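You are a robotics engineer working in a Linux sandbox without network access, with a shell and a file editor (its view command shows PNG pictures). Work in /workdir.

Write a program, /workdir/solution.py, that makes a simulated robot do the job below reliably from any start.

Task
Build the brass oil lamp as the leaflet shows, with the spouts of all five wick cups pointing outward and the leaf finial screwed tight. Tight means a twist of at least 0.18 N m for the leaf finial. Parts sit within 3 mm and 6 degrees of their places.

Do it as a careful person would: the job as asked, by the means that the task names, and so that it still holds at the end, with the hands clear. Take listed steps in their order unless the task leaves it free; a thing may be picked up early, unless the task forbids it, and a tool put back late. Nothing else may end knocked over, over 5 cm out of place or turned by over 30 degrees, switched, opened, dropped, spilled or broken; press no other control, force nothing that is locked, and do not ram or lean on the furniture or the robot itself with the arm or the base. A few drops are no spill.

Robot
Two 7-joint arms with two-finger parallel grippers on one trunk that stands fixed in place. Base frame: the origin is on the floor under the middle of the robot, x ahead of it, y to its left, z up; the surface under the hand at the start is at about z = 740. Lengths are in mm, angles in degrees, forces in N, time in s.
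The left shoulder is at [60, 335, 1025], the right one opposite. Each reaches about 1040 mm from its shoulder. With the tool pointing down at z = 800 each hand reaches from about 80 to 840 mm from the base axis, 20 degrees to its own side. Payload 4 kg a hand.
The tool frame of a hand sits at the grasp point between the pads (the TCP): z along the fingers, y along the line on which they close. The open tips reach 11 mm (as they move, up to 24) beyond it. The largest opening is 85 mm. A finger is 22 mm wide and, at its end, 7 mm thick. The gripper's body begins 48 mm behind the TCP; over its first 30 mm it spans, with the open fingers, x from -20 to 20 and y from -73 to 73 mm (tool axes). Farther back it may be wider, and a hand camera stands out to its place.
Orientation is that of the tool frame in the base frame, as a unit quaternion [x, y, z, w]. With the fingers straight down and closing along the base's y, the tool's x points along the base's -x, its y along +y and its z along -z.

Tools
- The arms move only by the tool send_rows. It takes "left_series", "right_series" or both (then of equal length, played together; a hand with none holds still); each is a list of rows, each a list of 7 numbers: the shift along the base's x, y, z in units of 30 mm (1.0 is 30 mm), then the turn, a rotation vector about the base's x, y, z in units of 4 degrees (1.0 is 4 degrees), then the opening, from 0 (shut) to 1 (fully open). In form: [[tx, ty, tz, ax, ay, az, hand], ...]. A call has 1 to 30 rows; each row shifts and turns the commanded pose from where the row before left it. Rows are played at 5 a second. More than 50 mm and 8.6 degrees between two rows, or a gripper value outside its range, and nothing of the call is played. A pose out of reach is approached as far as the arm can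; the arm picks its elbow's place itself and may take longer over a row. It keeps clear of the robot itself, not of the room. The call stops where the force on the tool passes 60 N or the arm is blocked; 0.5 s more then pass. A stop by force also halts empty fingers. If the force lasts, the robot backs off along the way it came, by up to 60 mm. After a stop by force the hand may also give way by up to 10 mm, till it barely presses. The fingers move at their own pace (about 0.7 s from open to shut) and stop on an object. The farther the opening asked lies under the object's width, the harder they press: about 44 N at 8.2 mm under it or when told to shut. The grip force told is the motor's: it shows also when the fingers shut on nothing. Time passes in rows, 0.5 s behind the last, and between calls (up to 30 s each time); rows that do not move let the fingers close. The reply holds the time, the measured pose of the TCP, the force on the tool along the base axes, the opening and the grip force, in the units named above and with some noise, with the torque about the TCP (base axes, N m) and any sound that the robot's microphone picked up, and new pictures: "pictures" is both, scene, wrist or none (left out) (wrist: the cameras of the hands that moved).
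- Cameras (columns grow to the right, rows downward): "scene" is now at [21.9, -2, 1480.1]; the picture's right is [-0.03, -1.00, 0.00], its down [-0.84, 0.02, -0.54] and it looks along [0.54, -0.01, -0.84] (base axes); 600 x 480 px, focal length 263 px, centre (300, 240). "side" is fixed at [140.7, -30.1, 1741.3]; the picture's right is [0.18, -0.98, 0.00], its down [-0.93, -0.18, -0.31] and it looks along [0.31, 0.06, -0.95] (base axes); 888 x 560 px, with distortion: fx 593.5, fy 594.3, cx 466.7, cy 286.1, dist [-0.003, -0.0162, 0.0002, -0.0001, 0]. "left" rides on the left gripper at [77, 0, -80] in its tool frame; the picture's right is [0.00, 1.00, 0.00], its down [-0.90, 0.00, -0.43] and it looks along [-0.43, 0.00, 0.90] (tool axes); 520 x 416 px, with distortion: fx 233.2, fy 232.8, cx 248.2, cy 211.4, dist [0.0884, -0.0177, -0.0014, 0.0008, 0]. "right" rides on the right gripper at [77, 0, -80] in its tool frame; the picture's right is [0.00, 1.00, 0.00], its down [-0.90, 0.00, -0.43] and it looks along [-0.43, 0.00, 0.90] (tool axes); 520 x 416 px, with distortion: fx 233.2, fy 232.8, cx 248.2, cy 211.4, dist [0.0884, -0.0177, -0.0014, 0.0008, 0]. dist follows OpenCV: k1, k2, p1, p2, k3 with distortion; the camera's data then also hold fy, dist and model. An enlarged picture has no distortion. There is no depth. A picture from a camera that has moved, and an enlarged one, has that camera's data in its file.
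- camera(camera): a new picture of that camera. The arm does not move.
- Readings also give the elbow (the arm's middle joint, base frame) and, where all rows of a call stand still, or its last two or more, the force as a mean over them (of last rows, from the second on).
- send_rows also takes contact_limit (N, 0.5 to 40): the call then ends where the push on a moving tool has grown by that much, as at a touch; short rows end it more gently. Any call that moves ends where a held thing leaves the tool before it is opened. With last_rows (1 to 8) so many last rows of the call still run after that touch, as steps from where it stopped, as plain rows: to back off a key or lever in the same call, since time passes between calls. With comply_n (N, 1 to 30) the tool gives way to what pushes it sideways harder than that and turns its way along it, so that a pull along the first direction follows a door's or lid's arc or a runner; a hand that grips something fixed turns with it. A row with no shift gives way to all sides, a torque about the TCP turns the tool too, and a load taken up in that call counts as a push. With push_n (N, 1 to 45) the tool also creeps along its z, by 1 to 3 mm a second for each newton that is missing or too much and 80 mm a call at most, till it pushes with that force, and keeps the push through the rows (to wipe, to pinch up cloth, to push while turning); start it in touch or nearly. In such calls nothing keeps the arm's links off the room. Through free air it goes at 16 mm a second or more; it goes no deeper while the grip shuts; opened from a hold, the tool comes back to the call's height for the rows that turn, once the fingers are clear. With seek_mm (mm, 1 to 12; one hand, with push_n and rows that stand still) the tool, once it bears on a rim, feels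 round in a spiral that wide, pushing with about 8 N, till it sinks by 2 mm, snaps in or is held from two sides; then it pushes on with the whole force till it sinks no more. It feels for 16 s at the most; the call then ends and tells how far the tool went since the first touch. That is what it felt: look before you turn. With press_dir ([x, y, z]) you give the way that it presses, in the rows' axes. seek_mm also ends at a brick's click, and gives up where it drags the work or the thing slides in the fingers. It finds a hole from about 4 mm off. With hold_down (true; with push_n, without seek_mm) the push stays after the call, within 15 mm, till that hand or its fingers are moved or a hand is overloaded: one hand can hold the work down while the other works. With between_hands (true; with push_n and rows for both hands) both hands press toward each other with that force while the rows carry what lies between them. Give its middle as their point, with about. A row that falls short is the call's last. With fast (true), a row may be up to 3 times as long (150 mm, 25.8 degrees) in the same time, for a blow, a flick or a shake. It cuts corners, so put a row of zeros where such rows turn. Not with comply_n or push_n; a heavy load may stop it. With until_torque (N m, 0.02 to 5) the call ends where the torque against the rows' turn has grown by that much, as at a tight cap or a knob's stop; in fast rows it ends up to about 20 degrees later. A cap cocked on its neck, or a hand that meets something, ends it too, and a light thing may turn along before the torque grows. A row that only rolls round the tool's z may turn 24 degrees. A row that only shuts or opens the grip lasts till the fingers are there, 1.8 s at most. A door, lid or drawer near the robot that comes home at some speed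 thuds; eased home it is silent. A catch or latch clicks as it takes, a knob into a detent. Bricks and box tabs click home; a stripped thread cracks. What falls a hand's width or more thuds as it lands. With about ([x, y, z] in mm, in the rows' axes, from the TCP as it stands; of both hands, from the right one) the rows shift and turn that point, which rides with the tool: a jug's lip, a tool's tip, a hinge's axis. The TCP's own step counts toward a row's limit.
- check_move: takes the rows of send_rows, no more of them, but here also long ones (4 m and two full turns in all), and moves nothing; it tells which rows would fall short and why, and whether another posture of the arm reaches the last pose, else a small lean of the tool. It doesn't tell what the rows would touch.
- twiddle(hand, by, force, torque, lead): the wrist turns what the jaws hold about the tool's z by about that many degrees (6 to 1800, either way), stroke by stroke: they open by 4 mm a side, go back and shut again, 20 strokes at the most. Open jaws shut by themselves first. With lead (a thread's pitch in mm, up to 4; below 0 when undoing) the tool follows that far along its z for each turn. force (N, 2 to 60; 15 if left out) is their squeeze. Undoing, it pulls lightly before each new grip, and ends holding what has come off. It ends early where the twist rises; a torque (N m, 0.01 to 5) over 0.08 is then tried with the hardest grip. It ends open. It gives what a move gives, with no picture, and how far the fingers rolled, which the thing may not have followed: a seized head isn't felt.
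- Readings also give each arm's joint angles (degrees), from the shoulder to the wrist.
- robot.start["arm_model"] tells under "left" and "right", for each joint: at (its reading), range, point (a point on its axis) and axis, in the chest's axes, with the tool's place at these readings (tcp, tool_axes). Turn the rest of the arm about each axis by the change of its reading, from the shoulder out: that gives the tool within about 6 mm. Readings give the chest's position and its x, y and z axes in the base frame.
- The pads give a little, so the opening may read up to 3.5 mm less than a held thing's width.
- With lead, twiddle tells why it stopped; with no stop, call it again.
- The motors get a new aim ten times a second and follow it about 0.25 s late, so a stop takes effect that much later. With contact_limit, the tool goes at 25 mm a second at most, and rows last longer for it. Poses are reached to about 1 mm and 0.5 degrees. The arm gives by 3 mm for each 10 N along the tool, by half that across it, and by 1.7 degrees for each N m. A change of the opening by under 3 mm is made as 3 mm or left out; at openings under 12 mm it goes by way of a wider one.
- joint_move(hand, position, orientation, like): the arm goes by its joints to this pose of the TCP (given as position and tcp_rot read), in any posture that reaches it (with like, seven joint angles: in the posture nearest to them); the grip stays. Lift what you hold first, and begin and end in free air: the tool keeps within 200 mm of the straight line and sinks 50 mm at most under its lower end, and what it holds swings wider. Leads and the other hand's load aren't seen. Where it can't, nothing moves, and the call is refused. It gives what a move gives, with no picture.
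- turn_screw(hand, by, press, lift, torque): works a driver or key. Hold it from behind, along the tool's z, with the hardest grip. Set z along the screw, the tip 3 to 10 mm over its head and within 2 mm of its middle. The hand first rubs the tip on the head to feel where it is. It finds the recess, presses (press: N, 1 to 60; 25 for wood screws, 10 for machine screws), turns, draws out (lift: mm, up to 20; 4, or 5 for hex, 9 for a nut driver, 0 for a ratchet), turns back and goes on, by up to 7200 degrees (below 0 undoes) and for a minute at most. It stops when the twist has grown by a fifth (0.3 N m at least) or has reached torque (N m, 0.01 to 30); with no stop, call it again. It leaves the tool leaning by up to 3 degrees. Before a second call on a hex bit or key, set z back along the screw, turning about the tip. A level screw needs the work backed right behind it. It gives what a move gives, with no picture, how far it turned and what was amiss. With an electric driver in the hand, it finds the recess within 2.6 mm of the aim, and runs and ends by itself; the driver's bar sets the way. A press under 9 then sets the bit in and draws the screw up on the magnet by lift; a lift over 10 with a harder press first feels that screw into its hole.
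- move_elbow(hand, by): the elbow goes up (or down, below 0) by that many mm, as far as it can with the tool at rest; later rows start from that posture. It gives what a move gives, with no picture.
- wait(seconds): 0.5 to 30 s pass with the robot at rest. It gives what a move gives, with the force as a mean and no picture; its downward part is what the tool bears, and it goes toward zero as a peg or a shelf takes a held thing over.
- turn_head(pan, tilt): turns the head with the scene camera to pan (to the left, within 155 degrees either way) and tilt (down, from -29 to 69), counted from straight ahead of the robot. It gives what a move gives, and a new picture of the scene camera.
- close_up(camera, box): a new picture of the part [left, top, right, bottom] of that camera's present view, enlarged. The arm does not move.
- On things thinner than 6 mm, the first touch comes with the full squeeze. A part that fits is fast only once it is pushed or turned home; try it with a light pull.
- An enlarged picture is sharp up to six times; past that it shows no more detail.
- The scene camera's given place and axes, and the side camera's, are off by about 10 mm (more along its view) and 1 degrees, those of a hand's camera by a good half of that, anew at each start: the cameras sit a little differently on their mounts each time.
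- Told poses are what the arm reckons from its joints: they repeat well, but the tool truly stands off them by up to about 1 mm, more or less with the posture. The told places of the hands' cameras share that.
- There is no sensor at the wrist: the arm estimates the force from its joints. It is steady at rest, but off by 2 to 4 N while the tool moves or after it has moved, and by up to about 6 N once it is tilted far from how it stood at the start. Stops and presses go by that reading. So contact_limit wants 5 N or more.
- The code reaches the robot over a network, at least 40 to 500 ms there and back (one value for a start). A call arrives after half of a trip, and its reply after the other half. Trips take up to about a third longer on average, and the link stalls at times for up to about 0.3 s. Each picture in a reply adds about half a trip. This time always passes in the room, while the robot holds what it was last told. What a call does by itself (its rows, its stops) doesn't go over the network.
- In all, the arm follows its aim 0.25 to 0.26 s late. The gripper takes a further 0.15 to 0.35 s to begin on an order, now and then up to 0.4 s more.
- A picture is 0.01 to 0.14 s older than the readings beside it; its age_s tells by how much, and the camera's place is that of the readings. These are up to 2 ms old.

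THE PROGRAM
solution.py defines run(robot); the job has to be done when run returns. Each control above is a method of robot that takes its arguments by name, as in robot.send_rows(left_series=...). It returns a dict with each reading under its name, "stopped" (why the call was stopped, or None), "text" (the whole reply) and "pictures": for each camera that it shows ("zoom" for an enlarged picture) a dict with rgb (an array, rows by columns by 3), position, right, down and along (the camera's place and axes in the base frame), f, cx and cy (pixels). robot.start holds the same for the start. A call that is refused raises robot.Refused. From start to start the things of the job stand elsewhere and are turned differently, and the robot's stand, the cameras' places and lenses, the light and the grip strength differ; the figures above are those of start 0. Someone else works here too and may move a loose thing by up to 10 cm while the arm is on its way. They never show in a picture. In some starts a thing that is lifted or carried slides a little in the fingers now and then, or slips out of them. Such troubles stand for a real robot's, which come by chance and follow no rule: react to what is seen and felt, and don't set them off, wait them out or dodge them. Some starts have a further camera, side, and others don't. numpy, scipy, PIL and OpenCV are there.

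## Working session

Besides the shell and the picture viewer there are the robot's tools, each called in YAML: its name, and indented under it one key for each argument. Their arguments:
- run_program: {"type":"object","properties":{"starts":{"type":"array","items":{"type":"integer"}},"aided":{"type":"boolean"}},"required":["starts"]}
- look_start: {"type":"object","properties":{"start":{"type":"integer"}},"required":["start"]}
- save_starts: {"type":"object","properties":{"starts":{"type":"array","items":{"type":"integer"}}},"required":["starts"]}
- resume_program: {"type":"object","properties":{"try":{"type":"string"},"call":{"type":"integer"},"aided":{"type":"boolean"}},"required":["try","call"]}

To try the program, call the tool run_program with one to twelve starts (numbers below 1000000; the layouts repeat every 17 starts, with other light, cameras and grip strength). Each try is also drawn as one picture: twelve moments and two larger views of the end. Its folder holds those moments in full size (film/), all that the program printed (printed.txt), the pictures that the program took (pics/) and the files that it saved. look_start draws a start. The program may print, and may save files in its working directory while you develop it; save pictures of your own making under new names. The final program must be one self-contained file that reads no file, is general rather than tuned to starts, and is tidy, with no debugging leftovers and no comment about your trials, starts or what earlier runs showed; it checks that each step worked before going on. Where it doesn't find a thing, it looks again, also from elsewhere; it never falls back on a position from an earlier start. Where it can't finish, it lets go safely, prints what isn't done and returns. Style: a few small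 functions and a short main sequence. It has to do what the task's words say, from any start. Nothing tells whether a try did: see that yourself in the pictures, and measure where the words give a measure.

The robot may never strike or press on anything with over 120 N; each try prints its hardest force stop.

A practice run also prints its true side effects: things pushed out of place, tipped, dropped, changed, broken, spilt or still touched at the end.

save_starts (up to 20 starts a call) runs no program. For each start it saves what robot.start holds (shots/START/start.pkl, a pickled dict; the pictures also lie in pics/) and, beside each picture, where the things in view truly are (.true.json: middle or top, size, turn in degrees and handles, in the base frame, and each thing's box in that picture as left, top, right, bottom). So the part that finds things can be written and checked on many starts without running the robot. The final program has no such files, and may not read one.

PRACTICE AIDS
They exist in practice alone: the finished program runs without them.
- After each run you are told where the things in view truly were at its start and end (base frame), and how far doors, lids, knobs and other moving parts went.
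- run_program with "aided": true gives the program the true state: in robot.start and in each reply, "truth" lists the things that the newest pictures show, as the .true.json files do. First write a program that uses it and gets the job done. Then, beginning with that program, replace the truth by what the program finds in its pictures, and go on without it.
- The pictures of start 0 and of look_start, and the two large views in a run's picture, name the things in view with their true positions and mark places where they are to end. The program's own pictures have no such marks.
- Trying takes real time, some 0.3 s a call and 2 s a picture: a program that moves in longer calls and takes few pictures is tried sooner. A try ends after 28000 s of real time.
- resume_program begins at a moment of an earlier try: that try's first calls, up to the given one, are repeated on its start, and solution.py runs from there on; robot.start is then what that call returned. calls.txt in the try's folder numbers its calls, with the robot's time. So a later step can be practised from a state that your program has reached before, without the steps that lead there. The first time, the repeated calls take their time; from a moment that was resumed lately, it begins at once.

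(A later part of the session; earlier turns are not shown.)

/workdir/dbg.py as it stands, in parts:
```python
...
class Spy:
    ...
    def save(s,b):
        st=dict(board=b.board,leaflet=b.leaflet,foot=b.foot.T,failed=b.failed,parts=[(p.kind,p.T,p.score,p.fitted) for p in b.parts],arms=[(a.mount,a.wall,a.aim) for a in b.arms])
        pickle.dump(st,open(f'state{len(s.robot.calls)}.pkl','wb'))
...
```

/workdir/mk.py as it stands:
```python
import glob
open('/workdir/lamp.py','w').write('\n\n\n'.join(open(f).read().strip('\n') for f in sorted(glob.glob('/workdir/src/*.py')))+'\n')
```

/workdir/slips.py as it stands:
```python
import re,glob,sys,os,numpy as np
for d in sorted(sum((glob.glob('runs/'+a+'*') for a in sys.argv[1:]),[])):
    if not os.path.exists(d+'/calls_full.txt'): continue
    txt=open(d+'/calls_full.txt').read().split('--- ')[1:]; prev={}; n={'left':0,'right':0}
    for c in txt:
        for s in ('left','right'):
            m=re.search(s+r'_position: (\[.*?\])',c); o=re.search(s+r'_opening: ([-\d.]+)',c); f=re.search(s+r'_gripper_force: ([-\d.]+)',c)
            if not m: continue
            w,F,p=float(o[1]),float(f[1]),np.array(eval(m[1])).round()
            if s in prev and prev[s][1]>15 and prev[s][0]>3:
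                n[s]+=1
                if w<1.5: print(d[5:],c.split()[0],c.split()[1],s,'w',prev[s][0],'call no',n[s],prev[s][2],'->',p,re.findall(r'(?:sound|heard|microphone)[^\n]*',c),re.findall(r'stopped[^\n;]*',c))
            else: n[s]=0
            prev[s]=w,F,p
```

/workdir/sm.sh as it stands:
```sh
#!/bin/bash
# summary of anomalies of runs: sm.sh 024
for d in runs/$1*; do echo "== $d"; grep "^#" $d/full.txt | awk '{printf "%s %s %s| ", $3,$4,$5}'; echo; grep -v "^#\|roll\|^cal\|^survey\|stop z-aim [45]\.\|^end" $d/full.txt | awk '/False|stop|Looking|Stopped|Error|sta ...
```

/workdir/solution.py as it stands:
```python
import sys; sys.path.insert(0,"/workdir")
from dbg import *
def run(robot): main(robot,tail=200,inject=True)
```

```bash
cd /workdir; ./sm.sh 029; python3 slips.py 029 | cut -c1-150; grep -c INJECT runs/029*/full.txt
```

```text
== runs/029_start71
bead/0 lU(-12,-12) c10| finial/98 rU(36,-63) c25| finial/97 rL(17,22) c15| finial/93 lL(-13,-22) c34| finial/101 lU(33,-68) c28| tall/0 lS(45,45) c10| bracket/0 lS(33,33) c10| cup/1 rS(-1,-0) c3| cup/0 lS(-0,-0) c3| cup/1 rS(23,24) c9| cup/6 rS(-6,-12) c3| cup/0 lS(0,-0) c6| cup/0 lS(-0,-0) c-18| cup/2 lS(-2,-0) c-18| short/1 lS(32,33) c6| short/1 lS(32,33) c8| saucer/0 lS(0,-0) c2| bead/1 lS(1,-0) c10| finial/1 lS(0,-0) c4| finial/0 lS(-0,-0) c4| cup/0 lS(12,12) c-16| cup/2 lS(10,12) c-13| 
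 loc[39] False finial 0.55 l96.6 err[2.1 2.9 1.6] t95 y175.0
 loc[40] True finial 0.51 l96.2 err[1.9 1.9 1.2] t95 y175.0
Looking again, as the leaf finial does not sit in the fingers as it should.
Looking again, as the short baluster is no longer where it was.
 loc[170] False finial 0.69 l0.0 err[-0.9  0.6  0.6] t0 y-52.0
  tighten False
 screwed True -0.8 j[  5.6  46.5 -42.   58.2  29.1  84.3  54.5]
== runs/029_start83
short/92 rL(10,10) c7| short/92 lU(29,-63) c12| cup/65 lL(15,15) c16| cup/65 rU(-20,45) c8| finial/102 rL(12,2) c11| finial/101 rU(33,-68) c35| tall/0 lS(45,45) c11| bracket/0 lS(33,33) c10| bracket/2 lS(33,33) c13| cup/2 lS(2,-0) c2| cup/1 lS(-1,-0) c3| cup/2 rS(-2,-0) c4| cup/0 lS(24,24) c8| cup/0 lU(-33,-33) c8| cup/0 lS(0,-0) c2| cup/1 rS(-1,-0) c2| cup/0 rS(-0,-0) c-18| cup/2 rS(-2,-0) c-18| short/1 rS(-33,-33) c7| saucer/0 rS(-0,-0) c4| bead/0 rS(24,24) c14| finial/1 rS(1,-0) c5| 
Looking again, as the left arm could not swing: stopped (left hand): the held thing left the tool; the commanded pose is
 loc[75] False finial 0.78 l101.4 err[ 0.1  0.6 -0.1] t102 y11.0
 loc[78] False finial 0.58 l0.0 err[-0.4 -0.6 -0. ] t0 y-127.0
Looking again, as the five-armed bracket slipped out of the fingers.
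Looking again, as the fingers shut to 0 mm on a width of 42 mm.
 screwed True -0.0 j[ 54.4  38.4  36.1  68.9 -22.2  79.  -28.2]
== runs/029_start87
finial/90 rU(22,-68) c29| short/92 lL(10,10) c14| short/92 lU(47,-45) c14| bead/179 lL(-46,45) c32| bead/90 lU(27,-63) c24| tall/0 lS(45,45) c11| bracket/0 lS(33,33) c12| cup/0 lS(-12,-12) c3| cup/1 lS(-1,-0) c5| cup/1 lS(1,-0) c2| cup/0 rS(-0,-0) c4| cup/1 lS(-1,-0) c5| cup/0 lS(-0,-0) c-18| cup/2 lS(-2,-0) c-18| short/0 lS(33,33) c6| saucer/0 lS(-0,-0) c4| bead/0 rS(-0,-0) c12| bead/1 rS(-33,-33) c16| finial/2 rS(-2,-0) c4| 
 loc[37] False finial 0.58 l0.0 err[ 0.1 -0.7 -0.1] t0 y-165.0
Looking again, as the fingers shut to 0 mm on a width of 27 mm.
 lamp[104] 0.52 [415.3 -29. ] err[ 1.3 -1.   0. ] t0 y-84.0
 screwed True 0.7 j[ 42.   24.1   2.6  87.8  -1.4  67.9 119.3]
== runs/029_start88
bead/0 lU(-12,-12) c10| finial/108 rU(-63,45) c31| tall/0 rS(45,45) c9| bracket/0 lS(-45,-45) c14| bracket/0 lS(45,45) c14| cup/1 rS(-1,-0) c4| cup/0 lS(-0,-0) c3| cup/1 rS(-11,-12) c6| cup/0 rS(-12,-12) c5| cup/5 rS(-7,-12) c5| cup/0 lS(0,-0) c7| cup/0 lS(-0,-0) c-18| cup/4 lS(-3,-0) c-17| short/1 lS(32,33) c6| short/0 rS(-33,-33) c7| saucer/0 lS(-0,-0) c3| bead/1 lS(1,-0) c10| finial/99 rU(37,-63) c28| finial/97 rL(17,12) c21| finial/97 rL(-5,0) c6| finial/101 rU(33,-68) c18| finial/101 rU(33,-68) c33| finial/101 rL(1,10) c4| finial/102 rU(34,-68) c22| finial/1 lS(-0,-0) c4| cup/0 lS(12,12) c-16| cup/2 lS(23,24) c-14| 
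 loc[40] False finial 0.60 l93.2 err[ 1.9 -1.8 -3.2] t95 y175.0
Looking again, as the fingers shut to 31 mm on a width of 27 mm.
 loc[87] False cup 0.78 l0.0 err[-3.5  2.2 -0.8] t0 y29.0
Looking again, as the fingers shut to 0 mm on a width of 27 mm.
 lamp[162] 0.51 [595.6  98.3] err[-1.4  0.3  0. ] t0 y151.0
 loc[189] False finial 0.61 l97.2 err[-3.2 -0.6 -1.4] t96 y177.0
 hand[191] w24.3 0.44 d[-1.1 -3.1  0.3 -9.   0.3  0.7] l92.0 err[ 3.   1.  -2.5] t91 y1.0
 lamp[197] 0.44 [597.   97.8] err[-0.  -0.2  0. ] t0 y151.0
  stop z-aim 1.5 step2 F[-0.6  0.4  0.4] stopped in row 4 (right hand): the force
Looking again, as the leaf finial does not sit in the fingers as it should.
 lamp[228] 0.45 [596.9  97.2] err[-0.1 -0.8  0. ] t0 y151.0
Looking again, as the leaf finial does not sit in the fingers as it should.
 lamp[257] 0.45 [597.   97.7] err[-0.  -0.3  0. ] t0 y151.0
 loc[288] False finial 0.77 l102.5 err[ 2.2 -0.5  0. ] t102 y-178.0
 lamp[293] 0.45 [597.   97.4] err[-0.  -0.6  0. ] t0 y151.0
 screwed True 0.8 j[  22.4   41.    -2.5   58.5    2.3   80.6 -115.1]
== runs/029_start89
short/1 rU(-12,-12) c5| cup/63 rU(-0,-63) c17| cup/63 rU(-8,-68) c21| tall/90 lL(12,12) c19| tall/90 lU(-45,45) c21| tall/0 lS(45,45) c12| tall/0 rS(33,33) c18| bracket/2 lS(34,33) c14| cup/2 lS(2,-0) c2| cup/1 lS(1,-0) c3| cup/1 lS(0,-0) c4| cup/0 lS(0,-0) c1| cup/2 rS(-12,-12) c8| cup/0 rS(-0,-0) c-18| cup/4 rS(-4,-0) c-17| short/0 rS(33,33) c6| saucer/0 rS(-12,-12) c6| bead/1 lS(11,12) c12| finial/98 rL(-4,0) c17| finial/101 rL(1,10) c5| finial/101 rU(33,-68) c19| finial/1 lS(-0,-0) c4| cup/0 lS(12,12) c-16| cup/1 lS(11,12) c-16| 
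 loc[38] False cup 0.71 l62.9 err[-2.5  6.   2.6] t63 y47.0
Looking again, as the tall baluster slipped out of the fingers.
  stop z-aim 65.8 step5 F[ 0.2  0.8 -1.7] stopped in row 7 (right hand): the force
 seated False 70.8 F[ 0.2  0.8 -1.7]
 lamp[144] 0.52 [572.7  72.3] err[-1.3  0.3  0. ] t0 y-96.0
 loc[174] False finial 0.80 l101.1 err[0.9 0.2 0.1] t101 y-125.0
 loc[177] True finial 0.51 l1.8 err[-0.8 -2.9  3.4] t0 y-128.0
 lamp[179] 0.50 [574.2  71.6] err[ 0.2 -0.4  0. ] t0 y-96.0
 screwed True -0.4 j[  25.2   39.1   -2.8   61.7    1.8   79.  -122.4]
== runs/029_start90
cup/65 rU(1,-63) c14| cup/65 lU(-7,-68) c26| finial/102 lL(-12,-2) c9| finial/101 rU(33,-68) c25| tall/0 lS(45,45) c11| bracket/1 lS(33,33) c10| cup/0 lS(-0,-0) c1| cup/2 lS(2,-0) c1| cup/1 lS(1,-0) c5| cup/4 rS(-8,-12) c6| cup/1 lS(-0,-0) c6| short/0 lS(33,33) c7| saucer/16 lS(-0,-0) c4| bead/0 lS(-0,-0) c11| finial/0 lS(-0,-0) c3| cup/0 lS(12,12) c-13| cup/2 lS(11,12) c-7| 
 loc[34] False cup 0.69 l64.5 err[5.4 2.5 1. ] t65 y-63.0
 loc[40] False finial 0.79 l100.9 err[1.  0.1 0.6] t101 y-116.0
 loc[43] False finial 0.60 l0.0 err[ 1.2 -1.4 -2.7] t0 y-170.0
  tighten False
  tighten False
  tighten False
  tighten False
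 screwed True 1.0 j[  23.3   35.9    0.3   67.6    0.1   76.3 -114.9]
== runs/029_start91
tall/90 lL(12,12) c16| tall/90 rU(-45,45) c17| finial/87 rL(3,-2) c14| finial/101 rL(1,10) c11| finial/102 rU(-57,45) c41| tall/0 rS(45,45) c10| bracket/0 lS(33,33) c14| cup/1 lS(-1,-0) c1| cup/1 lS(-1,-0) c2| cup/1 lS(1,-0) c-18| cup/1 lS(-13,-12) c4| cup/1 lS(-1,-0) c-18| cup/1 rS(1,-0) c3| cup/1 lS(0,-0) c6| cup/0 lS(-0,-0) c-16| cup/5 lS(-5,-0) c-16| short/1 lS(33,33) c8| saucer/0 rS(-0,-0) c7| bead/1 lS(-1,-0) c12| finial/0 lS(0,-0) c2| 
 loc[53] False finial 0.78 l101.3 err[ 0.2  0.2 -0.1] t101 y150.0
 loc[56] False finial 0.70 l102.4 err[-0.9  1.   1.6] t102 y11.0
 loc[59] False finial 0.63 l0.0 err[0.2 0.9 0. ] t0 y-144.0
 seated False 3.4 F[ 1.4  1.  -3.9]
 insp[77] False 0.71 d[0. 0. 0.] l0.9 yaw-4.3
 insp[84] False 0.82 d[0. 0. 0.] l1.0 yaw-8.0
 screwed True 0.0 j[  30.8   15.3    1.6  100.8   -0.6   63.5 -125.1]
== runs/029_start92
tall/90 rL(-0,-0) c9| tall/90 rL(-12,-12) c22| tall/90 rU(33,-57) c13| finial/102 rL(-12,-2) c16| finial/101 rU(44,-57) c36| tall/0 lS(45,45) c13| tall/0 rS(45,45) c13| bracket/0 lS(45,45) c14| cup/1 lS(1,-0) c1| cup/1 lS(1,-0) c4| cup/5 lS(-4,-0) c1| cup/3 rS(-2,-0) c3| cup/0 rS(0,-0) c4| short/0 lS(33,33) c9| saucer/22 rS(2,24) c9| bead/37 lS(8,45) c19| finial/1 lS(0,-0) c3| cup/0 lS(12,12) c-15| cup/2 lS(10,12) c-13| 
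Looking again, as the right arm could not swing: stopped (right hand): the held thing left the tool; the commanded pose 
 loc[81] False finial 0.74 l101.1 err[-0.6  0.6  0.1] t101 y-72.0
Looking again, as the tall baluster slipped out of the fingers.
  tighten False
 screwed True -0.1 j[  27.8   31.5    4.    75.6   -2.2   72.7 -122.1]
029_start83 242 send_rows left w 25.9 call no 1 [486. 340. 783.] -> [485. 341. 845.] [] ['stopped in row 5 (left hand): the held thing left the tool']
029_start89 151 send_rows left w 32.5 call no 1 [465. -97. 785.] -> [465. -97. 850.] [] ['stopped in row 5 (left hand): the held thing left the tool']
029_start92 61 send_rows right w 32.5 call no 1 [693. -16. 770.] -> [694. -15. 836.] [] ['stopped in row 5 (right hand): the held thing left the tool'
029_start92 206 send_rows left w 34.5 call no 2 [526. -79. 851.] -> [527. -79. 877.] [] ['stopped in row 1 (left hand): the held thing left the tool']
runs/029_start71/full.txt:2
runs/029_start83/full.txt:1
runs/029_start87/full.txt:1
runs/029_start88/full.txt:2
runs/029_start89/full.txt:2
runs/029_start90/full.txt:1
runs/029_start91/full.txt:1
runs/029_start92/full.txt:1
```

```bash
cd /workdir; python3 mk.py; cp lamp.py solution.py; cp lamp.py /tmp/lamp_030.py; cp -r src /tmp/src_030; python3 -m pyflakes solution.py 2>&1 | head
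```

```text
python3.13: No module named pyflakes
```

run_program:
  starts: [93,94,95,96,97,98,99,100,101,102]
  aided: false

```text
start 93: the program ran to its end; ended at 1077 s after 505 calls; force stops 0; side effects: none; picture: runs/030_start93/film.png
truly, at the start (base frame, mm): oil lamp foot middle [699.0, 18.0, 847.0], turned -161.0 degrees; tall baluster middle [706.0, 194.0, 775.0], turned -74.0 degrees; five-armed bracket middle [617.0, 393.0, 760.0], turned 73.0 degrees; short baluster middle [559.0, 245.0, 770.0], turned 165.0 degrees; copper drip saucer middle [434.0, -103.0, 763.0], turned 102.0 degrees; fluted bead middle [405.0, 288.0, 758.0], turned -165.0 degrees; spouted wick cup middle [513.0, -31.0, 765.0], turned -86.0 degrees; spouted wick cup middle [380.0, 137.0, 753.0], turned -62.0 degrees; spouted wick cup middle [524.0, -238.0, 765.0], turned 107.0 degrees; spouted wick cup middle [584.0, -99.0, 765.0], turned -23.0 degrees; spouted wick cup middle [474.0, 336.0, 765.0], turned 70.0 degrees; leaf finial middle [700.0, -191.0, 759.0], turned 3.0 degrees; red felt board middle [564.0, 98.0, 745.0], turned -86.0 degrees
truly, at the end (base frame, mm): oil lamp foot middle [588.0, 81.0, 847.0], turned -161.0 degrees; tall baluster middle [589.0, 81.0, 805.0], turned -67.0 degrees; five-armed bracket middle [589.0, 75.0, 840.0], turned 7.0 degrees; short baluster middle [589.0, 81.0, 870.0], turned 156.0 degrees; copper drip saucer middle [589.0, 81.0, 903.0], turned -63.0 degrees; fluted bead middle [589.0, 80.0, 924.0], turned -157.0 degrees; spouted wick cup middle [596.0, 15.0, 850.0], turned 6.0 degrees; spouted wick cup middle [621.0, 139.0, 850.0], turned 152.0 degrees; spouted wick cup middle [654.0, 68.0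, 850.0], turned 79.0 degrees; spouted wick cup middle [527.0, 53.0, 850.0], turned -64.0 degrees; spouted wick cup middle [543.0, 130.0, 850.0], turned -135.0 degrees; leaf finial middle [588.0, 81.0, 960.0], turned -82.0 degrees
The lamp is built.

start 94: the program ran to its end; ended at 1232 s after 633 calls; force stops 0; side effects: none; picture: runs/030_start94/film.png
truly, at the start (base frame, mm): oil lamp foot middle [273.0, 217.0, 847.0], turned 6.0 degrees; tall baluster middle [600.0, 113.0, 756.0], turned -92.0 degrees; five-armed bracket middle [452.0, 365.0, 760.0], turned 4.0 degrees; short baluster middle [581.0, 178.0, 753.0], turned 88.0 degrees; copper drip saucer middle [448.0, -84.0, 763.0], turned -17.0 degrees; fluted bead middle [465.0, 142.0, 758.0], turned -45.0 degrees; spouted wick cup middle [336.0, -243.0, 765.0], turned -90.0 degrees; spouted wick cup middle [357.0, -126.0, 765.0], turned 4.0 degrees; spouted wick cup middle [497.0, -197.0, 765.0], turned 34.0 degrees; spouted wick cup middle [263.0, -246.0, 765.0], turned 93.0 degrees; spouted wick cup middle [289.0, 371.0, 765.0], turned 59.0 degrees; leaf finial middle [356.0, -316.0, 758.0], turned 73.0 degrees; leaflet middle [740.0, 148.0, 873.0], turned -89.0 degrees; red felt board middle [396.0, 40.0, 745.0], turned -92.0 degrees
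truly, at the end (base frame, mm): oil lamp foot middle [345.0, 128.0, 847.0], turned 6.0 degrees; tall baluster middle [344.0, 128.0, 805.0], turned 127.0 degrees; five-armed bracket middle [349.0, 131.0, 840.0], turned 125.0 degrees; short baluster middle [344.0, 128.0, 870.0], turned -39.0 degrees; copper drip saucer middle [345.0, 127.0, 903.0], turned -115.0 degrees; fluted bead middle [344.0, 128.0, 924.0], turned -31.0 degrees; spouted wick cup middle [322.0, 65.0, 850.0], turned -21.0 degrees; spouted wick cup middle [277.0, 129.0, 850.0], turned -91.0 degrees; spouted wick cup middle [398.0, 87.0, 850.0], turned 51.0 degrees; spouted wick cup middle [325.0, 192.0, 850.0], turned -163.0 degrees; spouted wick cup middle [399.0, 166.0, 850.0], turned 125.0 degrees; leaf finial middle [345.0, 128.0, 960.0], turned -91.0 degrees
Looking again, as the fingers met something on their way down.
The lamp is built.

start 95: the program ran to its end; ended at 1321 s after 617 calls; force stops 0; side effects: none; picture: runs/030_start95/film.png
truly, at the start (base frame, mm): oil lamp foot middle [532.0, 116.0, 847.0], turned -107.0 degrees; tall baluster middle [652.0, 87.0, 775.0], turned 57.0 degrees; five-armed bracket middle [611.0, 374.0, 760.0], turned 178.0 degrees; short baluster middle [384.0, 556.0, 753.0], turned 10.0 degrees; copper drip saucer middle [590.0, -28.0, 763.0], turned -90.0 degrees; fluted bead middle [519.0, 509.0, 758.0], turned 64.0 degrees; spouted wick cup middle [684.0, -98.0, 755.0], turned 143.0 degrees; spouted wick cup middle [338.0, 268.0, 753.0], turned -120.0 degrees; spouted wick cup middle [370.0, -102.0, 765.0], turned 166.0 degrees; spouted wick cup middle [618.0, -258.0, 755.0], turned 99.0 degrees; spouted wick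 cup middle [372.0, 97.0, 765.0], turned -75.0 degrees; leaf finial middle [509.0, -244.0, 753.0], turned -176.0 degrees; red felt board middle [516.0, 133.0, 745.0], turned -90.0 degrees; leaflet middle [817.0, 176.0, 873.0], turned -90.0 degrees
truly, at the end (base frame, mm): oil lamp foot middle [532.0, 116.0, 847.0], turned -107.0 degrees; tall baluster middle [531.0, 116.0, 805.0], turned 56.0 degrees; five-armed bracket middle [537.0, 118.0, 840.0], turned 115.0 degrees; short baluster middle [532.0, 116.0, 870.0], turned -158.0 degrees; copper drip saucer middle [532.0, 115.0, 903.0], turned -165.0 degrees; fluted bead middle [532.0, 115.0, 924.0], turned 68.0 degrees; spouted wick cup middle [523.0, 182.0, 850.0], turned -173.0 degrees; spouted wick cup middle [577.0, 67.0, 850.0], turned 44.0 degrees; spouted wick cup middle [593.0, 143.0, 850.0], turned 116.0 degrees; spouted wick cup middle [499.0, 57.0, 850.0], turned -30.0 degrees; spouted wick cup middle [466.0, 129.0, 850.0], turned -100.0 degrees; leaf finial middle [532.0, 116.0, 960.0], turned 94.0 degrees
Looking again, as the left arm could not swing: stopped (left hand): the held thing left the tool; the commanded pose is now the measured one.
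Looking again, as the wick cup slipped out of the fingers.
The lamp is built.

start 96: the program ran to its end; ended at 1285 s after 588 calls; force stops 0; side effects: none; picture: runs/030_start96/film.png
truly, at the start (base frame, mm): oil lamp foot middle [286.0, 179.0, 847.0], turned 22.0 degrees; tall baluster middle [607.0, 67.0, 756.0], turned -84.0 degrees; five-armed bracket middle [539.0, 484.0, 760.0], turned 106.0 degrees; short baluster middle [461.0, 350.0, 770.0], turned -49.0 degrees; copper drip saucer middle [459.0, 182.0, 763.0], turned 24.0 degrees; fluted bead middle [349.0, 446.0, 758.0], turned -74.0 degrees; spouted wick cup middle [514.0, -26.0, 765.0], turned 96.0 degrees; spouted wick cup middle [564.0, -171.0, 760.0], turned -105.0 degrees; spouted wick cup middle [223.0, 52.0, 757.0], turned 156.0 degrees; spouted wick cup middle [436.0, 18.0, 765.0], turned -115.0 degrees; spouted wick cup middle [271.0, 308.0, 765.0], turned -80.0 degrees; leaf finial middle [364.0, -104.0, 759.0], turned 33.0 degrees; red felt board middle [407.0, 169.0, 745.0], turned -91.0 degrees; leaflet middle [777.0, 137.0, 873.0], turned -101.0 degrees
truly, at the end (base frame, mm): oil lamp foot middle [335.0, 101.0, 847.0], turned 23.0 degrees; tall baluster middle [335.0, 102.0, 805.0], turned -175.0 degrees; five-armed bracket middle [331.0, 97.0, 840.0], turned -39.0 degrees; short baluster middle [335.0, 101.0, 870.0], turned -49.0 degrees; copper drip saucer middle [335.0, 101.0, 903.0], turned 23.0 degrees; fluted bead middle [335.0, 101.0, 924.0], turned -44.0 degrees; spouted wick cup middle [399.0, 119.0, 850.0], turned 105.0 degrees; spouted wick cup middle [372.0, 45.0, 850.0], turned 32.0 degrees; spouted wick cup middle [338.0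, 169.0, 850.0], turned 177.0 degrees; spouted wick cup middle [293.0, 49.0, 850.0], turned -39.0 degrees; spouted wick cup middle [273.0, 125.0, 850.0], turned -111.0 degrees; leaf finial middle [335.0, 101.0, 960.0], turned 85.0 degrees
Looking again, as the fingers shut to 0 mm on a width of 42 mm.
The lamp is built.

start 97: the program ran to its end; ended at 1857 s after 862 calls; force stops 0; side effects: none; picture: runs/030_start97/film.png
truly, at the start (base frame, mm): oil lamp foot middle [487.0, 53.0, 847.0], turned 99.0 degrees; tall baluster middle [328.0, 154.0, 775.0], turned -11.0 degrees; five-armed bracket middle [523.0, 237.0, 760.0], turned 111.0 degrees; short baluster middle [587.0, 104.0, 770.0], turned -14.0 degrees; copper drip saucer middle [582.0, -90.0, 763.0], turned 174.0 degrees; fluted bead middle [503.0, 377.0, 758.0], turned -95.0 degrees; spouted wick cup middle [291.0, -81.0, 755.0], turned -73.0 degrees; spouted wick cup middle [354.0, -258.0, 765.0], turned 134.0 degrees; spouted wick cup middle [429.0, -316.0, 765.0], turned -5.0 degrees; spouted wick cup middle [554.0, -233.0, 765.0], turned -138.0 degrees; spouted wick cup middle [348.0, 350.0, 765.0], turned 139.0 degrees; leaf finial middle [423.0, -56.0, 759.0], turned -32.0 degrees; red felt board middle [451.0, 69.0, 745.0], turned -87.0 degrees; leaflet middle [816.0, 69.0, 873.0], turned -97.0 degrees
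truly, at the end (base frame, mm): oil lamp foot middle [487.0, 54.0, 847.0], turned 97.0 degrees; tall baluster middle [487.0, 53.0, 805.0], turned -9.0 degrees; five-armed bracket middle [492.0, 55.0, 840.0], turned 102.0 degrees; short baluster middle [487.0, 53.0, 870.0], turned 14.0 degrees; copper drip saucer middle [486.0, 54.0, 903.0], turned 7.0 degrees; fluted bead middle [487.0, 54.0, 924.0], turned -84.0 degrees; spouted wick cup middle [552.0, 67.0, 850.0], turned 102.0 degrees; spouted wick cup middle [520.0, -4.0, 850.0], turned 32.0 degrees; spouted wick cup middle [493.0, 120.0, 850.0], turned 173.0 degrees; spouted wick cup middle [425.0, 81.0, 850.0], turned -115.0 degrees; spouted wick cup middle [442.0, 4.0, 850.0], turned -43.0 degrees; leaf finial middle [487.0, 54.0, 960.0], turned 87.0 degrees
Looking again, as the wick cup slipped out of the fingers.
Looking again, as the fingers shut to 0 mm on a width of 42 mm.
Looking again, as the fluted bead slipped out of the fingers.
The lamp is built.

start 98: the program ran to its end; ended at 1307 s after 572 calls; force stops 0; side effects: none; picture: runs/030_start98/film.png
truly, at the start (base frame, mm): oil lamp foot middle [518.0, 66.0, 847.0], turned 79.0 degrees; tall baluster middle [524.0, 231.0, 775.0], turned 83.0 degrees; five-armed bracket middle [555.0, 374.0, 760.0], turned -31.0 degrees; short baluster middle [602.0, 229.0, 770.0], turned -178.0 degrees; copper drip saucer middle [547.0, -74.0, 763.0], turned -70.0 degrees; fluted bead middle [290.0, 159.0, 748.0], turned -35.0 degrees; spouted wick cup middle [432.0, -331.0, 757.0], turned 82.0 degrees; spouted wick cup middle [349.0, -129.0, 765.0], turned -65.0 degrees; spouted wick cup middle [620.0, -153.0, 755.0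], turned -169.0 degrees; spouted wick cup middle [322.0, -223.0, 765.0], turned 130.0 degrees; spouted wick cup middle [355.0, 453.0, 765.0], turned -138.0 degrees; leaf finial middle [626.0, -248.0, 748.0], turned 160.0 degrees; red felt board middle [455.0, 75.0, 745.0], turned -90.0 degrees; leaflet middle [805.0, 32.0, 873.0], turned -76.0 degrees
truly, at the end (base frame, mm): oil lamp foot middle [518.0, 67.0, 847.0], turned 58.0 degrees; tall baluster middle [518.0, 67.0, 805.0], turned 138.0 degrees; five-armed bracket middle [513.0, 65.0, 840.0], turned -74.0 degrees; short baluster middle [519.0, 67.0, 870.0], turned 166.0 degrees; copper drip saucer middle [519.0, 67.0, 903.0], turned -89.0 degrees; fluted bead middle [519.0, 66.0, 924.0], turned 35.0 degrees; spouted wick cup middle [454.0, 49.0, 850.0], turned -74.0 degrees; spouted wick cup middle [560.0, 119.0, 850.0], turned 142.0 degrees; spouted wick cup middle [581.0, 44.0, 850.0], turned 70.0 degrees; spouted wick cup middle [516.0, 0.0, 850.0], turned -2.0 degrees; spouted wick cup middle [481.0, 123.0, 850.0], turned -147.0 degrees; leaf finial middle [518.0, 67.0, 960.0], turned 140.0 degrees
Looking again, as the fingers shut to 40 mm on a width of 51 mm.
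The lamp is built.

start 99: the program ran to its end; ended at 1031 s after 501 calls; force stops 0; side effects: none; picture: runs/030_start99/film.png
truly, at the start (base frame, mm): oil lamp foot middle [551.0, 124.0, 847.0], turned -87.0 degrees; tall baluster middle [548.0, 10.0, 775.0], turned 100.0 degrees; five-armed bracket middle [458.0, 568.0, 758.0], turned -128.0 degrees; short baluster middle [427.0, 40.0, 770.0], turned 146.0 degrees; copper drip saucer middle [347.0, 137.0, 760.0], turned 150.0 degrees; fluted bead middle [378.0, 249.0, 758.0], turned 104.0 degrees; spouted wick cup middle [656.0, -122.0, 765.0], turned -22.0 degrees; spouted wick cup middle [490.0, -105.0, 765.0], turned 37.0 degrees; spouted wick cup middle [411.0, -97.0, 765.0], turned -13.0 degrees; spouted wick cup middle [676.0, 13.0, 753.0], turned 136.0 degrees; spouted wick cup middle [392.0, 367.0, 765.0], turned 33.0 degrees; leaf finial middle [497.0, -198.0, 753.0], turned 164.0 degrees; red felt board middle [507.0, 174.0, 745.0], turned -90.0 degrees; leaflet middle [852.0, 201.0, 873.0], turned -89.0 degrees
truly, at the end (base frame, mm): oil lamp foot middle [552.0, 123.0, 847.0], turned -91.0 degrees; tall baluster middle [552.0, 123.0, 805.0], turned 96.0 degrees; five-armed bracket middle [553.0, 129.0, 840.0], turned 170.0 degrees; short baluster middle [551.0, 122.0, 870.0], turned 158.0 degrees; copper drip saucer middle [552.0, 122.0, 903.0], turned -116.0 degrees; fluted bead middle [551.0, 122.0, 924.0], turned 175.0 degrees; spouted wick cup middle [492.0, 154.0, 850.0], turned -117.0 degrees; spouted wick cup middle [618.0, 132.0, 850.0], turned 98.0 degrees; spouted wick cup middle [503.0, 77.0, 850.0], turned -48.0 degrees; spouted wick cup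 middle [581.0, 63.0, 850.0], turned 27.0 degrees; spouted wick cup middle [563.0, 189.0, 850.0], turned 170.0 degrees; leaf finial middle [552.0, 123.0, 960.0], turned 86.0 degrees
The lamp is built.

start 100: the program ran to its end; ended at 1470 s after 693 calls; force stops 0; side effects: none; picture: runs/030_start100/film.png
truly, at the start (base frame, mm): oil lamp foot middle [507.0, -3.0, 847.0], turned -142.0 degrees; tall baluster middle [440.0, 142.0, 775.0], turned -144.0 degrees; five-armed bracket middle [489.0, 340.0, 760.0], turned 21.0 degrees; short baluster middle [215.0, 48.0, 753.0], turned 69.0 degrees; copper drip saucer middle [527.0, -169.0, 763.0], turned 12.0 degrees; fluted bead middle [534.0, 176.0, 758.0], turned 64.0 degrees; spouted wick cup middle [245.0, -237.0, 755.0], turned -37.0 degrees; spouted wick cup middle [420.0, -151.0, 765.0], turned 174.0 degrees; spouted wick cup middle [229.0, -160.0, 753.0], turned -91.0 degrees; spouted wick cup middle [416.0, -370.0, 765.0], turned 7.0 degrees; spouted wick cup middle [307.0, 337.0, 765.0], turned 14.0 degrees; leaf finial middle [524.0, -331.0, 759.0], turned 116.0 degrees; leaflet middle [766.0, 89.0, 873.0], turned -88.0 degrees; red felt board middle [411.0, 1.0, 745.0], turned -90.0 degrees
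truly, at the end (base frame, mm): oil lamp foot middle [507.0, -4.0, 847.0], turned -143.0 degrees; tall baluster middle [507.0, -4.0, 805.0], turned -144.0 degrees; five-armed bracket middle [508.0, 2.0, 840.0], turned 169.0 degrees; short baluster middle [507.0, -4.0, 870.0], turned 96.0 degrees; copper drip saucer middle [506.0, -4.0, 903.0], turned 72.0 degrees; fluted bead middle [507.0, -3.0, 924.0], turned 66.0 degrees; spouted wick cup middle [574.0, 4.0, 850.0], turned 96.0 degrees; spouted wick cup middle [458.0, -49.0, 850.0], turned -46.0 degrees; spouted wick cup middle [520.0, 62.0, 850.0], turned 171.0 degrees; spouted wick cup middle [535.0, -64.0, 850.0], turned 24.0 degrees; spouted wick cup middle [448.0, 30.0, 850.0], turned -119.0 degrees; leaf finial middle [507.0, -4.0, 960.0], turned 148.0 degrees
Looking again, as the left arm could not swing: stopped (left hand): the held thing left the tool; the commanded pose is now the measured one.
Looking again, as the wick cup slipped out of the fingers.
The lamp is built.

start 101: the program ran to its end; ended at 1414 s after 557 calls; force stops 0; side effects: none; picture: runs/030_start101/film.png
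truly, at the start (base frame, mm): oil lamp foot middle [406.0, 205.0, 847.0], turned 8.0 degrees; tall baluster middle [588.0, 148.0, 775.0], turned 46.0 degrees; five-armed bracket middle [584.0, 367.0, 760.0], turned -93.0 degrees; short baluster middle [268.0, -59.0, 753.0], turned -95.0 degrees; copper drip saucer middle [464.0, -50.0, 763.0], turned -22.0 degrees; fluted bead middle [523.0, 244.0, 758.0], turned 101.0 degrees; spouted wick cup middle [593.0, 231.0, 765.0], turned -4.0 degrees; spouted wick cup middle [635.0, 51.0, 760.0], turned -104.0 degrees; spouted wick cup middle [425.0, -195.0, 765.0], turned -89.0 degrees; spouted wick cup middle [607.0, -215.0, 765.0], turned 71.0 degrees; spouted wick cup middle [325.0, 372.0, 765.0], turned 42.0 degrees; leaf finial middle [364.0, -249.0, 759.0], turned 122.0 degrees; red felt board middle [459.0, 94.0, 745.0], turned -89.0 degrees; leaflet middle [778.0, 172.0, 873.0], turned -89.0 degrees
truly, at the end (base frame, mm): oil lamp foot middle [406.0, 205.0, 847.0], turned 7.0 degrees; tall baluster middle [406.0, 206.0, 805.0], turned 46.0 degrees; five-armed bracket middle [407.0, 200.0, 840.0], turned 10.0 degrees; short baluster middle [406.0, 206.0, 870.0], turned -113.0 degrees; copper drip saucer middle [405.0, 206.0, 903.0], turned 53.0 degrees; fluted bead middle [406.0, 206.0, 924.0], turned 102.0 degrees; spouted wick cup middle [358.0, 252.0, 850.0], turned -133.0 degrees; spouted wick cup middle [436.0, 266.0, 850.0], turned 154.0 degrees; spouted wick cup middle [347.0, 174.0, 850.0], turned -63.0 degrees; spouted wick cup middle [472.0, 196.0, 850.0], turned 81.0 degrees; spouted wick cup middle [418.0, 139.0, 850.0], turned 9.0 degrees; leaf finial middle [406.0, 205.0, 960.0], turned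 -72.0 degrees
The lamp is built.

start 102: the program ran to its end; ended at 1891 s after 903 calls; force stops 0; side effects: none; picture: runs/030_start102/film.png
truly, at the start (base frame, mm): oil lamp foot middle [382.0, -72.0, 847.0], turned 154.0 degrees; tall baluster middle [403.0, 192.0, 775.0], turned -131.0 degrees; five-armed bracket middle [646.0, 231.0, 760.0], turned -179.0 degrees; short baluster middle [307.0, 211.0, 753.0], turned -75.0 degrees; copper drip saucer middle [625.0, -230.0, 763.0], turned -6.0 degrees; fluted bead middle [451.0, 112.0, 758.0], turned 35.0 degrees; spouted wick cup middle [382.0, 121.0, 765.0], turned -176.0 degrees; spouted wick cup middle [523.0, -78.0, 765.0], turned -115.0 degrees; spouted wick cup middle [374.0, -314.0, 765.0], turned -102.0 degrees; spouted wick cup middle [375.0, -239.0, 765.0], turned 56.0 degrees; spouted wick cup middle [476.0, 174.0, 765.0], turned 160.0 degrees; leaf finial middle [501.0, -233.0, 759.0], turned 118.0 degrees; red felt board middle [503.0, -45.0, 745.0], turned -91.0 degrees; leaflet middle [851.0, -81.0, 873.0], turned -99.0 degrees
truly, at the end (base frame, mm): oil lamp foot middle [412.0, -12.0, 847.0], turned 154.0 degrees; tall baluster middle [413.0, -11.0, 805.0], turned 48.0 degrees; five-armed bracket middle [417.0, -8.0, 840.0], turned 132.0 degrees; short baluster middle [413.0, -12.0, 870.0], turned -83.0 degrees; copper drip saucer middle [412.0, -11.0, 903.0], turned -157.0 degrees; fluted bead middle [413.0, -12.0, 924.0], turned 31.0 degrees; spouted wick cup middle [399.0, -78.0, 850.0], turned -13.0 degrees; spouted wick cup middle [470.0, -46.0, 850.0], turned 59.0 degrees; spouted wick cup middle [462.0, 33.0, 850.0], turned 133.0 degrees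; spouted wick cup middle [385.0, 49.0, 850.0], turned -155.0 degrees; spouted wick cup middle [346.0, -19.0, 850.0], turned -85.0 degrees; leaf finial middle [412.0, -12.0, 960.0], turned 173.0 degrees
Looking again, as the wick cup slipped out of the fingers.
Looking again, as the leaf finial slipped out of the fingers.
Looking again, as the left arm could not swing: stopped (left hand): the held thing left the tool; the commanded pose is now the measured one.
Looking again, as the left arm could not swing: stopped (left hand): the held thing left the tool; the commanded pose is now the measured one.
Looking again, as the leaf finial slipped out of the fingers.
The lamp is built.
```

```bash
cd /workdir; cmp solution.py /tmp/lamp_030.py && echo same; ls runs/030_start93 runs/030_start93/film; cat > chk.py <<'E'
"""end truth of run 030 typed from the reply: foot, tall, short, saucer, bead, finial xy; cups (x,y,turn); bracket turn"""
import numpy as np
R={
93:((588,81),[(589,81),(589,81),(589,81),(589,80),(588,81)],[(596,15,6),(621,139,152),(654,68,79),(527,53,-64),(543,130,-135)],7),
94:((345,128),[(344,128),(344,128),(345,127),(344,128),(345,128)],[(322,65,-21),(277,129,-91),(398,87,51),(325,192,-163),(399,166,125)],125),
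95:((532,116),[(531,116),(532,116),(532,115),(532,115),(532,116)],[(523,182,-173),(577,67,44),(593,143,116),(499,57,-30),(466,129,-100)],115),
96:((335,101),[(335,102),(335,101),(335,101),(335,101),(335,101)],[(399,119,105),(372,45,32),(338,169,177),(293,49,-39),(273,125,-111)],-39),
97:((487,54),[(487,53),(487,53),(486,54),(487,54),(487,54)],[(552,67,102),(520,-4,32),(493,120,173),(425,81,-115),(442,4,-43)],102),
98:((518,67),[(518,67),(519,67),(519,67),(519,66),(518,67)],[(454,49,-74),(560,119,142),(581,44,70),(516,0,-2),(481,123,-147)],-74),
99:((552,123),[(552,123),(551,122),(552,122),(551,122),(552,123)],[(492,154,-117),(618,132,98),(503,77,-48),(581,63,27),(563,189,170)],170),
100:((507,-4),[(507,-4),(507,-4),(506,-4),(507,-3),(507,-4)],[(574,4,96),(458,-49,-46),(520,62,171),(535,-64,24),(448,30,-119)],169),
101:((406,205),[(406,206),(406,206),(405,206),(406,206),(406,205)],[(358,252,-133),(436,266,154),(347,174,-63),(472,196,81),(418,139,9)],10),
102:((412,-12),[(413,-11),(413,-12),(412,-11),(413,-12),(412,-12)],[(399,-78,-13),(470,-46,59),(462,33,133),(385,49,-155),(346,-19,-85)],132)}
for n,(f,st,c,b) in R.items():
    f,st,c=map(np.array,(f,st,c)); d=c[:,:2]-f
    print(n,'off rod %.1f'%np.linalg.norm(st-f,axis=1).max(),'r',np.linalg.norm(d,axis=1).round(),'askew',((c[:,2]-90-np.degrees(np.arctan2(d[:,1],d[:,0]))+180)%360-180).round(1),'vs bracket',((c[:,2]-b+36)%72-36))
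E
python3 chk.py
```

```text
same
runs/030_start93:
calls.txt
film
film.png
pics
printed.txt
solution.py

runs/030_start93/film:
00_0s.png
01_45s.png
02_93s.png
03_123s.png
04_176s.png
05_255s.png
06_358s.png
07_500s.png
08_694s.png
09_813s.png
10_963s.png
11_1077s.png
93 off rod 1.4 r [66. 67. 67. 67. 67.] askew [-0.9  1.6  0.1  1.3  2.4] vs bracket [-1  1  0  1  2]
94 off rod 1.0 r [67. 68. 67. 67. 66.] askew [-0.9 -0.2 -1.3 -0.4 -0.1] vs bracket [-2  0 -2  0  0]
95 off rod 1.0 r [67. 67. 67. 68. 67.] askew [-0.8  1.4  2.1 -0.8  1.1] vs bracket [ 0  1  1 -1  1]
96 off rod 1.0 r [66. 67. 68. 67. 66.] askew [-0.7 -1.5 -0.5 -0.1  0.2] vs bracket [ 0 -1  0  0  0]
97 off rod 1.0 r [66. 67. 66. 68. 67.] askew [ 0.7  2.4 -1.8 -1.5 -1. ] vs bracket [ 0  2 -1 -1 -1]
98 off rod 1.4 r [66. 67. 67. 67. 67.] askew [ 0.3  0.9  0.1 -0.3 -0.5] vs bracket [ 0  0  0  0 -1]
99 off rod 1.4 r [68. 67. 67. 67. 67.] askew [ 0.3  0.2 -1.2  1.2 -0.5] vs bracket [ 1  0 -2  1  0]
100 off rod 1.0 r [67. 67. 67. 66. 68.] askew [-0.8  1.4  2.1 -1.   1. ] vs bracket [-1  1  2 -1  0]
101 off rod 1.4 r [67. 68. 67. 67. 67.] askew [ 1.4  0.2 -0.7 -1.2 -1.3] vs bracket [ 1  0 -1 -1 -1]
102 off rod 1.4 r [67. 67. 67. 67. 66.] askew [-1.9 -0.6  1.   1.1 -1.1] vs bracket [-1 -1  1  1 -1]
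```

View /workdir/runs/030_start102/film.png

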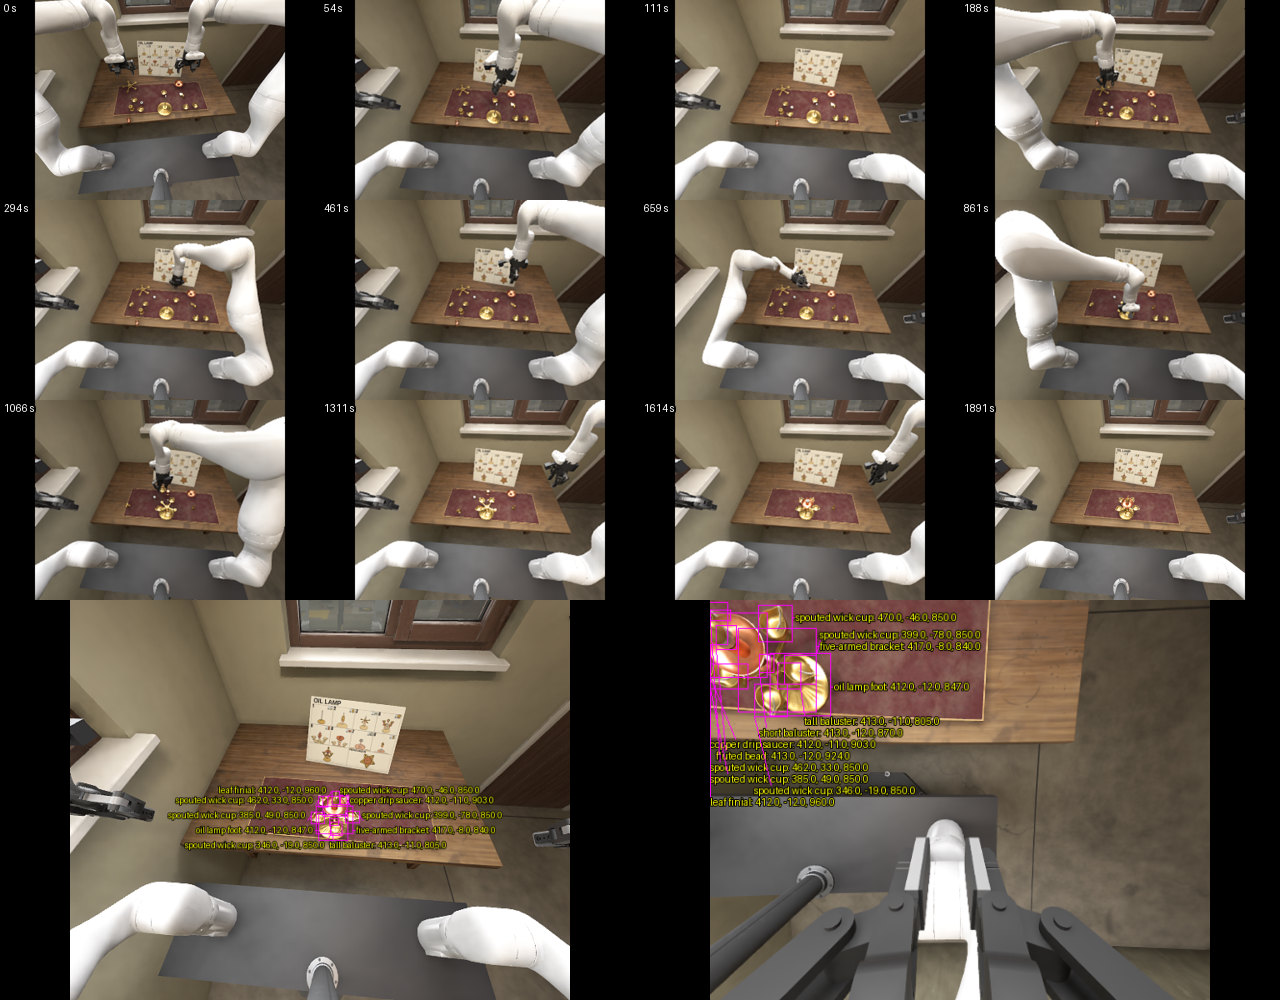

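```bash
cd /workdir; cat pure.py; head -20 runs/030_start94/calls.txt | cut -c1-200; ls runs/030_start94/pics | head -8; ls runs/030_start94/pics | wc -l; python3 - <<'E'
from PIL import Image
a=Image.open('runs/030_start93/film.png'); print(a.size)
b=Image.open('start0/pics/000_scene.png')
o=Image.new('RGB',(1600,800)); o.paste(a.crop((70,640,570,900)).resize((1000,520),Image.LANCZOS),(0,0)); o.paste(b,(1000,0)); o.paste(a.crop((710,600,1210,1000)).resize((400,320)),(1000,480)); o.save('pics/end93.png')
E
```

```text
"""pictures of a pure run by call number; mounts from a dev run of the same start"""
from load import *
import json,os
from PIL import Image
np.set_printoptions(precision=1,suppress=True,linewidth=160)
def zooms(run):
    calls=[int(l.split()[0]) for l in open(f'runs/{run}/calls.txt') if 'close_up' in l]
    files=sorted(glob.glob(f'runs/{run}/pics/*_zoom.png'),key=lambda f:int(os.path.basename(f).split('_')[0]))
    return dict(zip(calls,files))
def pic(f):
    p=json.load(open(f[:-4]+'.json')); p['rgb']=np.array(Image.open(f).convert('RGB')); return p
def state(run): return pickle.load(open(max(glob.glob(f'runs/{run}/state*.pkl'),key=lambda f:int(f.split('state')[-1][:-4])),'rb'))
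1 1.3 s send_rows
2 9.1 s joint_move
3 9.9 s send_rows
4 17.8 s joint_move
5 18.9 s turn_head
6 19.0 s close_up
7 22.3 s joint_move
8 22.4 s close_up
9 26.6 s joint_move
10 26.6 s close_up
11 31.6 s joint_move
12 31.6 s close_up
13 37.5 s joint_move
14 42.7 s joint_move
15 42.7 s close_up
16 46.9 s joint_move
17 46.9 s close_up
18 50.3 s joint_move
19 50.3 s close_up
20 58.9 s joint_move
000_left.json
000_left.png
000_right.json
000_right.png
000_scene.json
000_scene.png
000_side.json
000_side.png
290
(1280, 1000)
```

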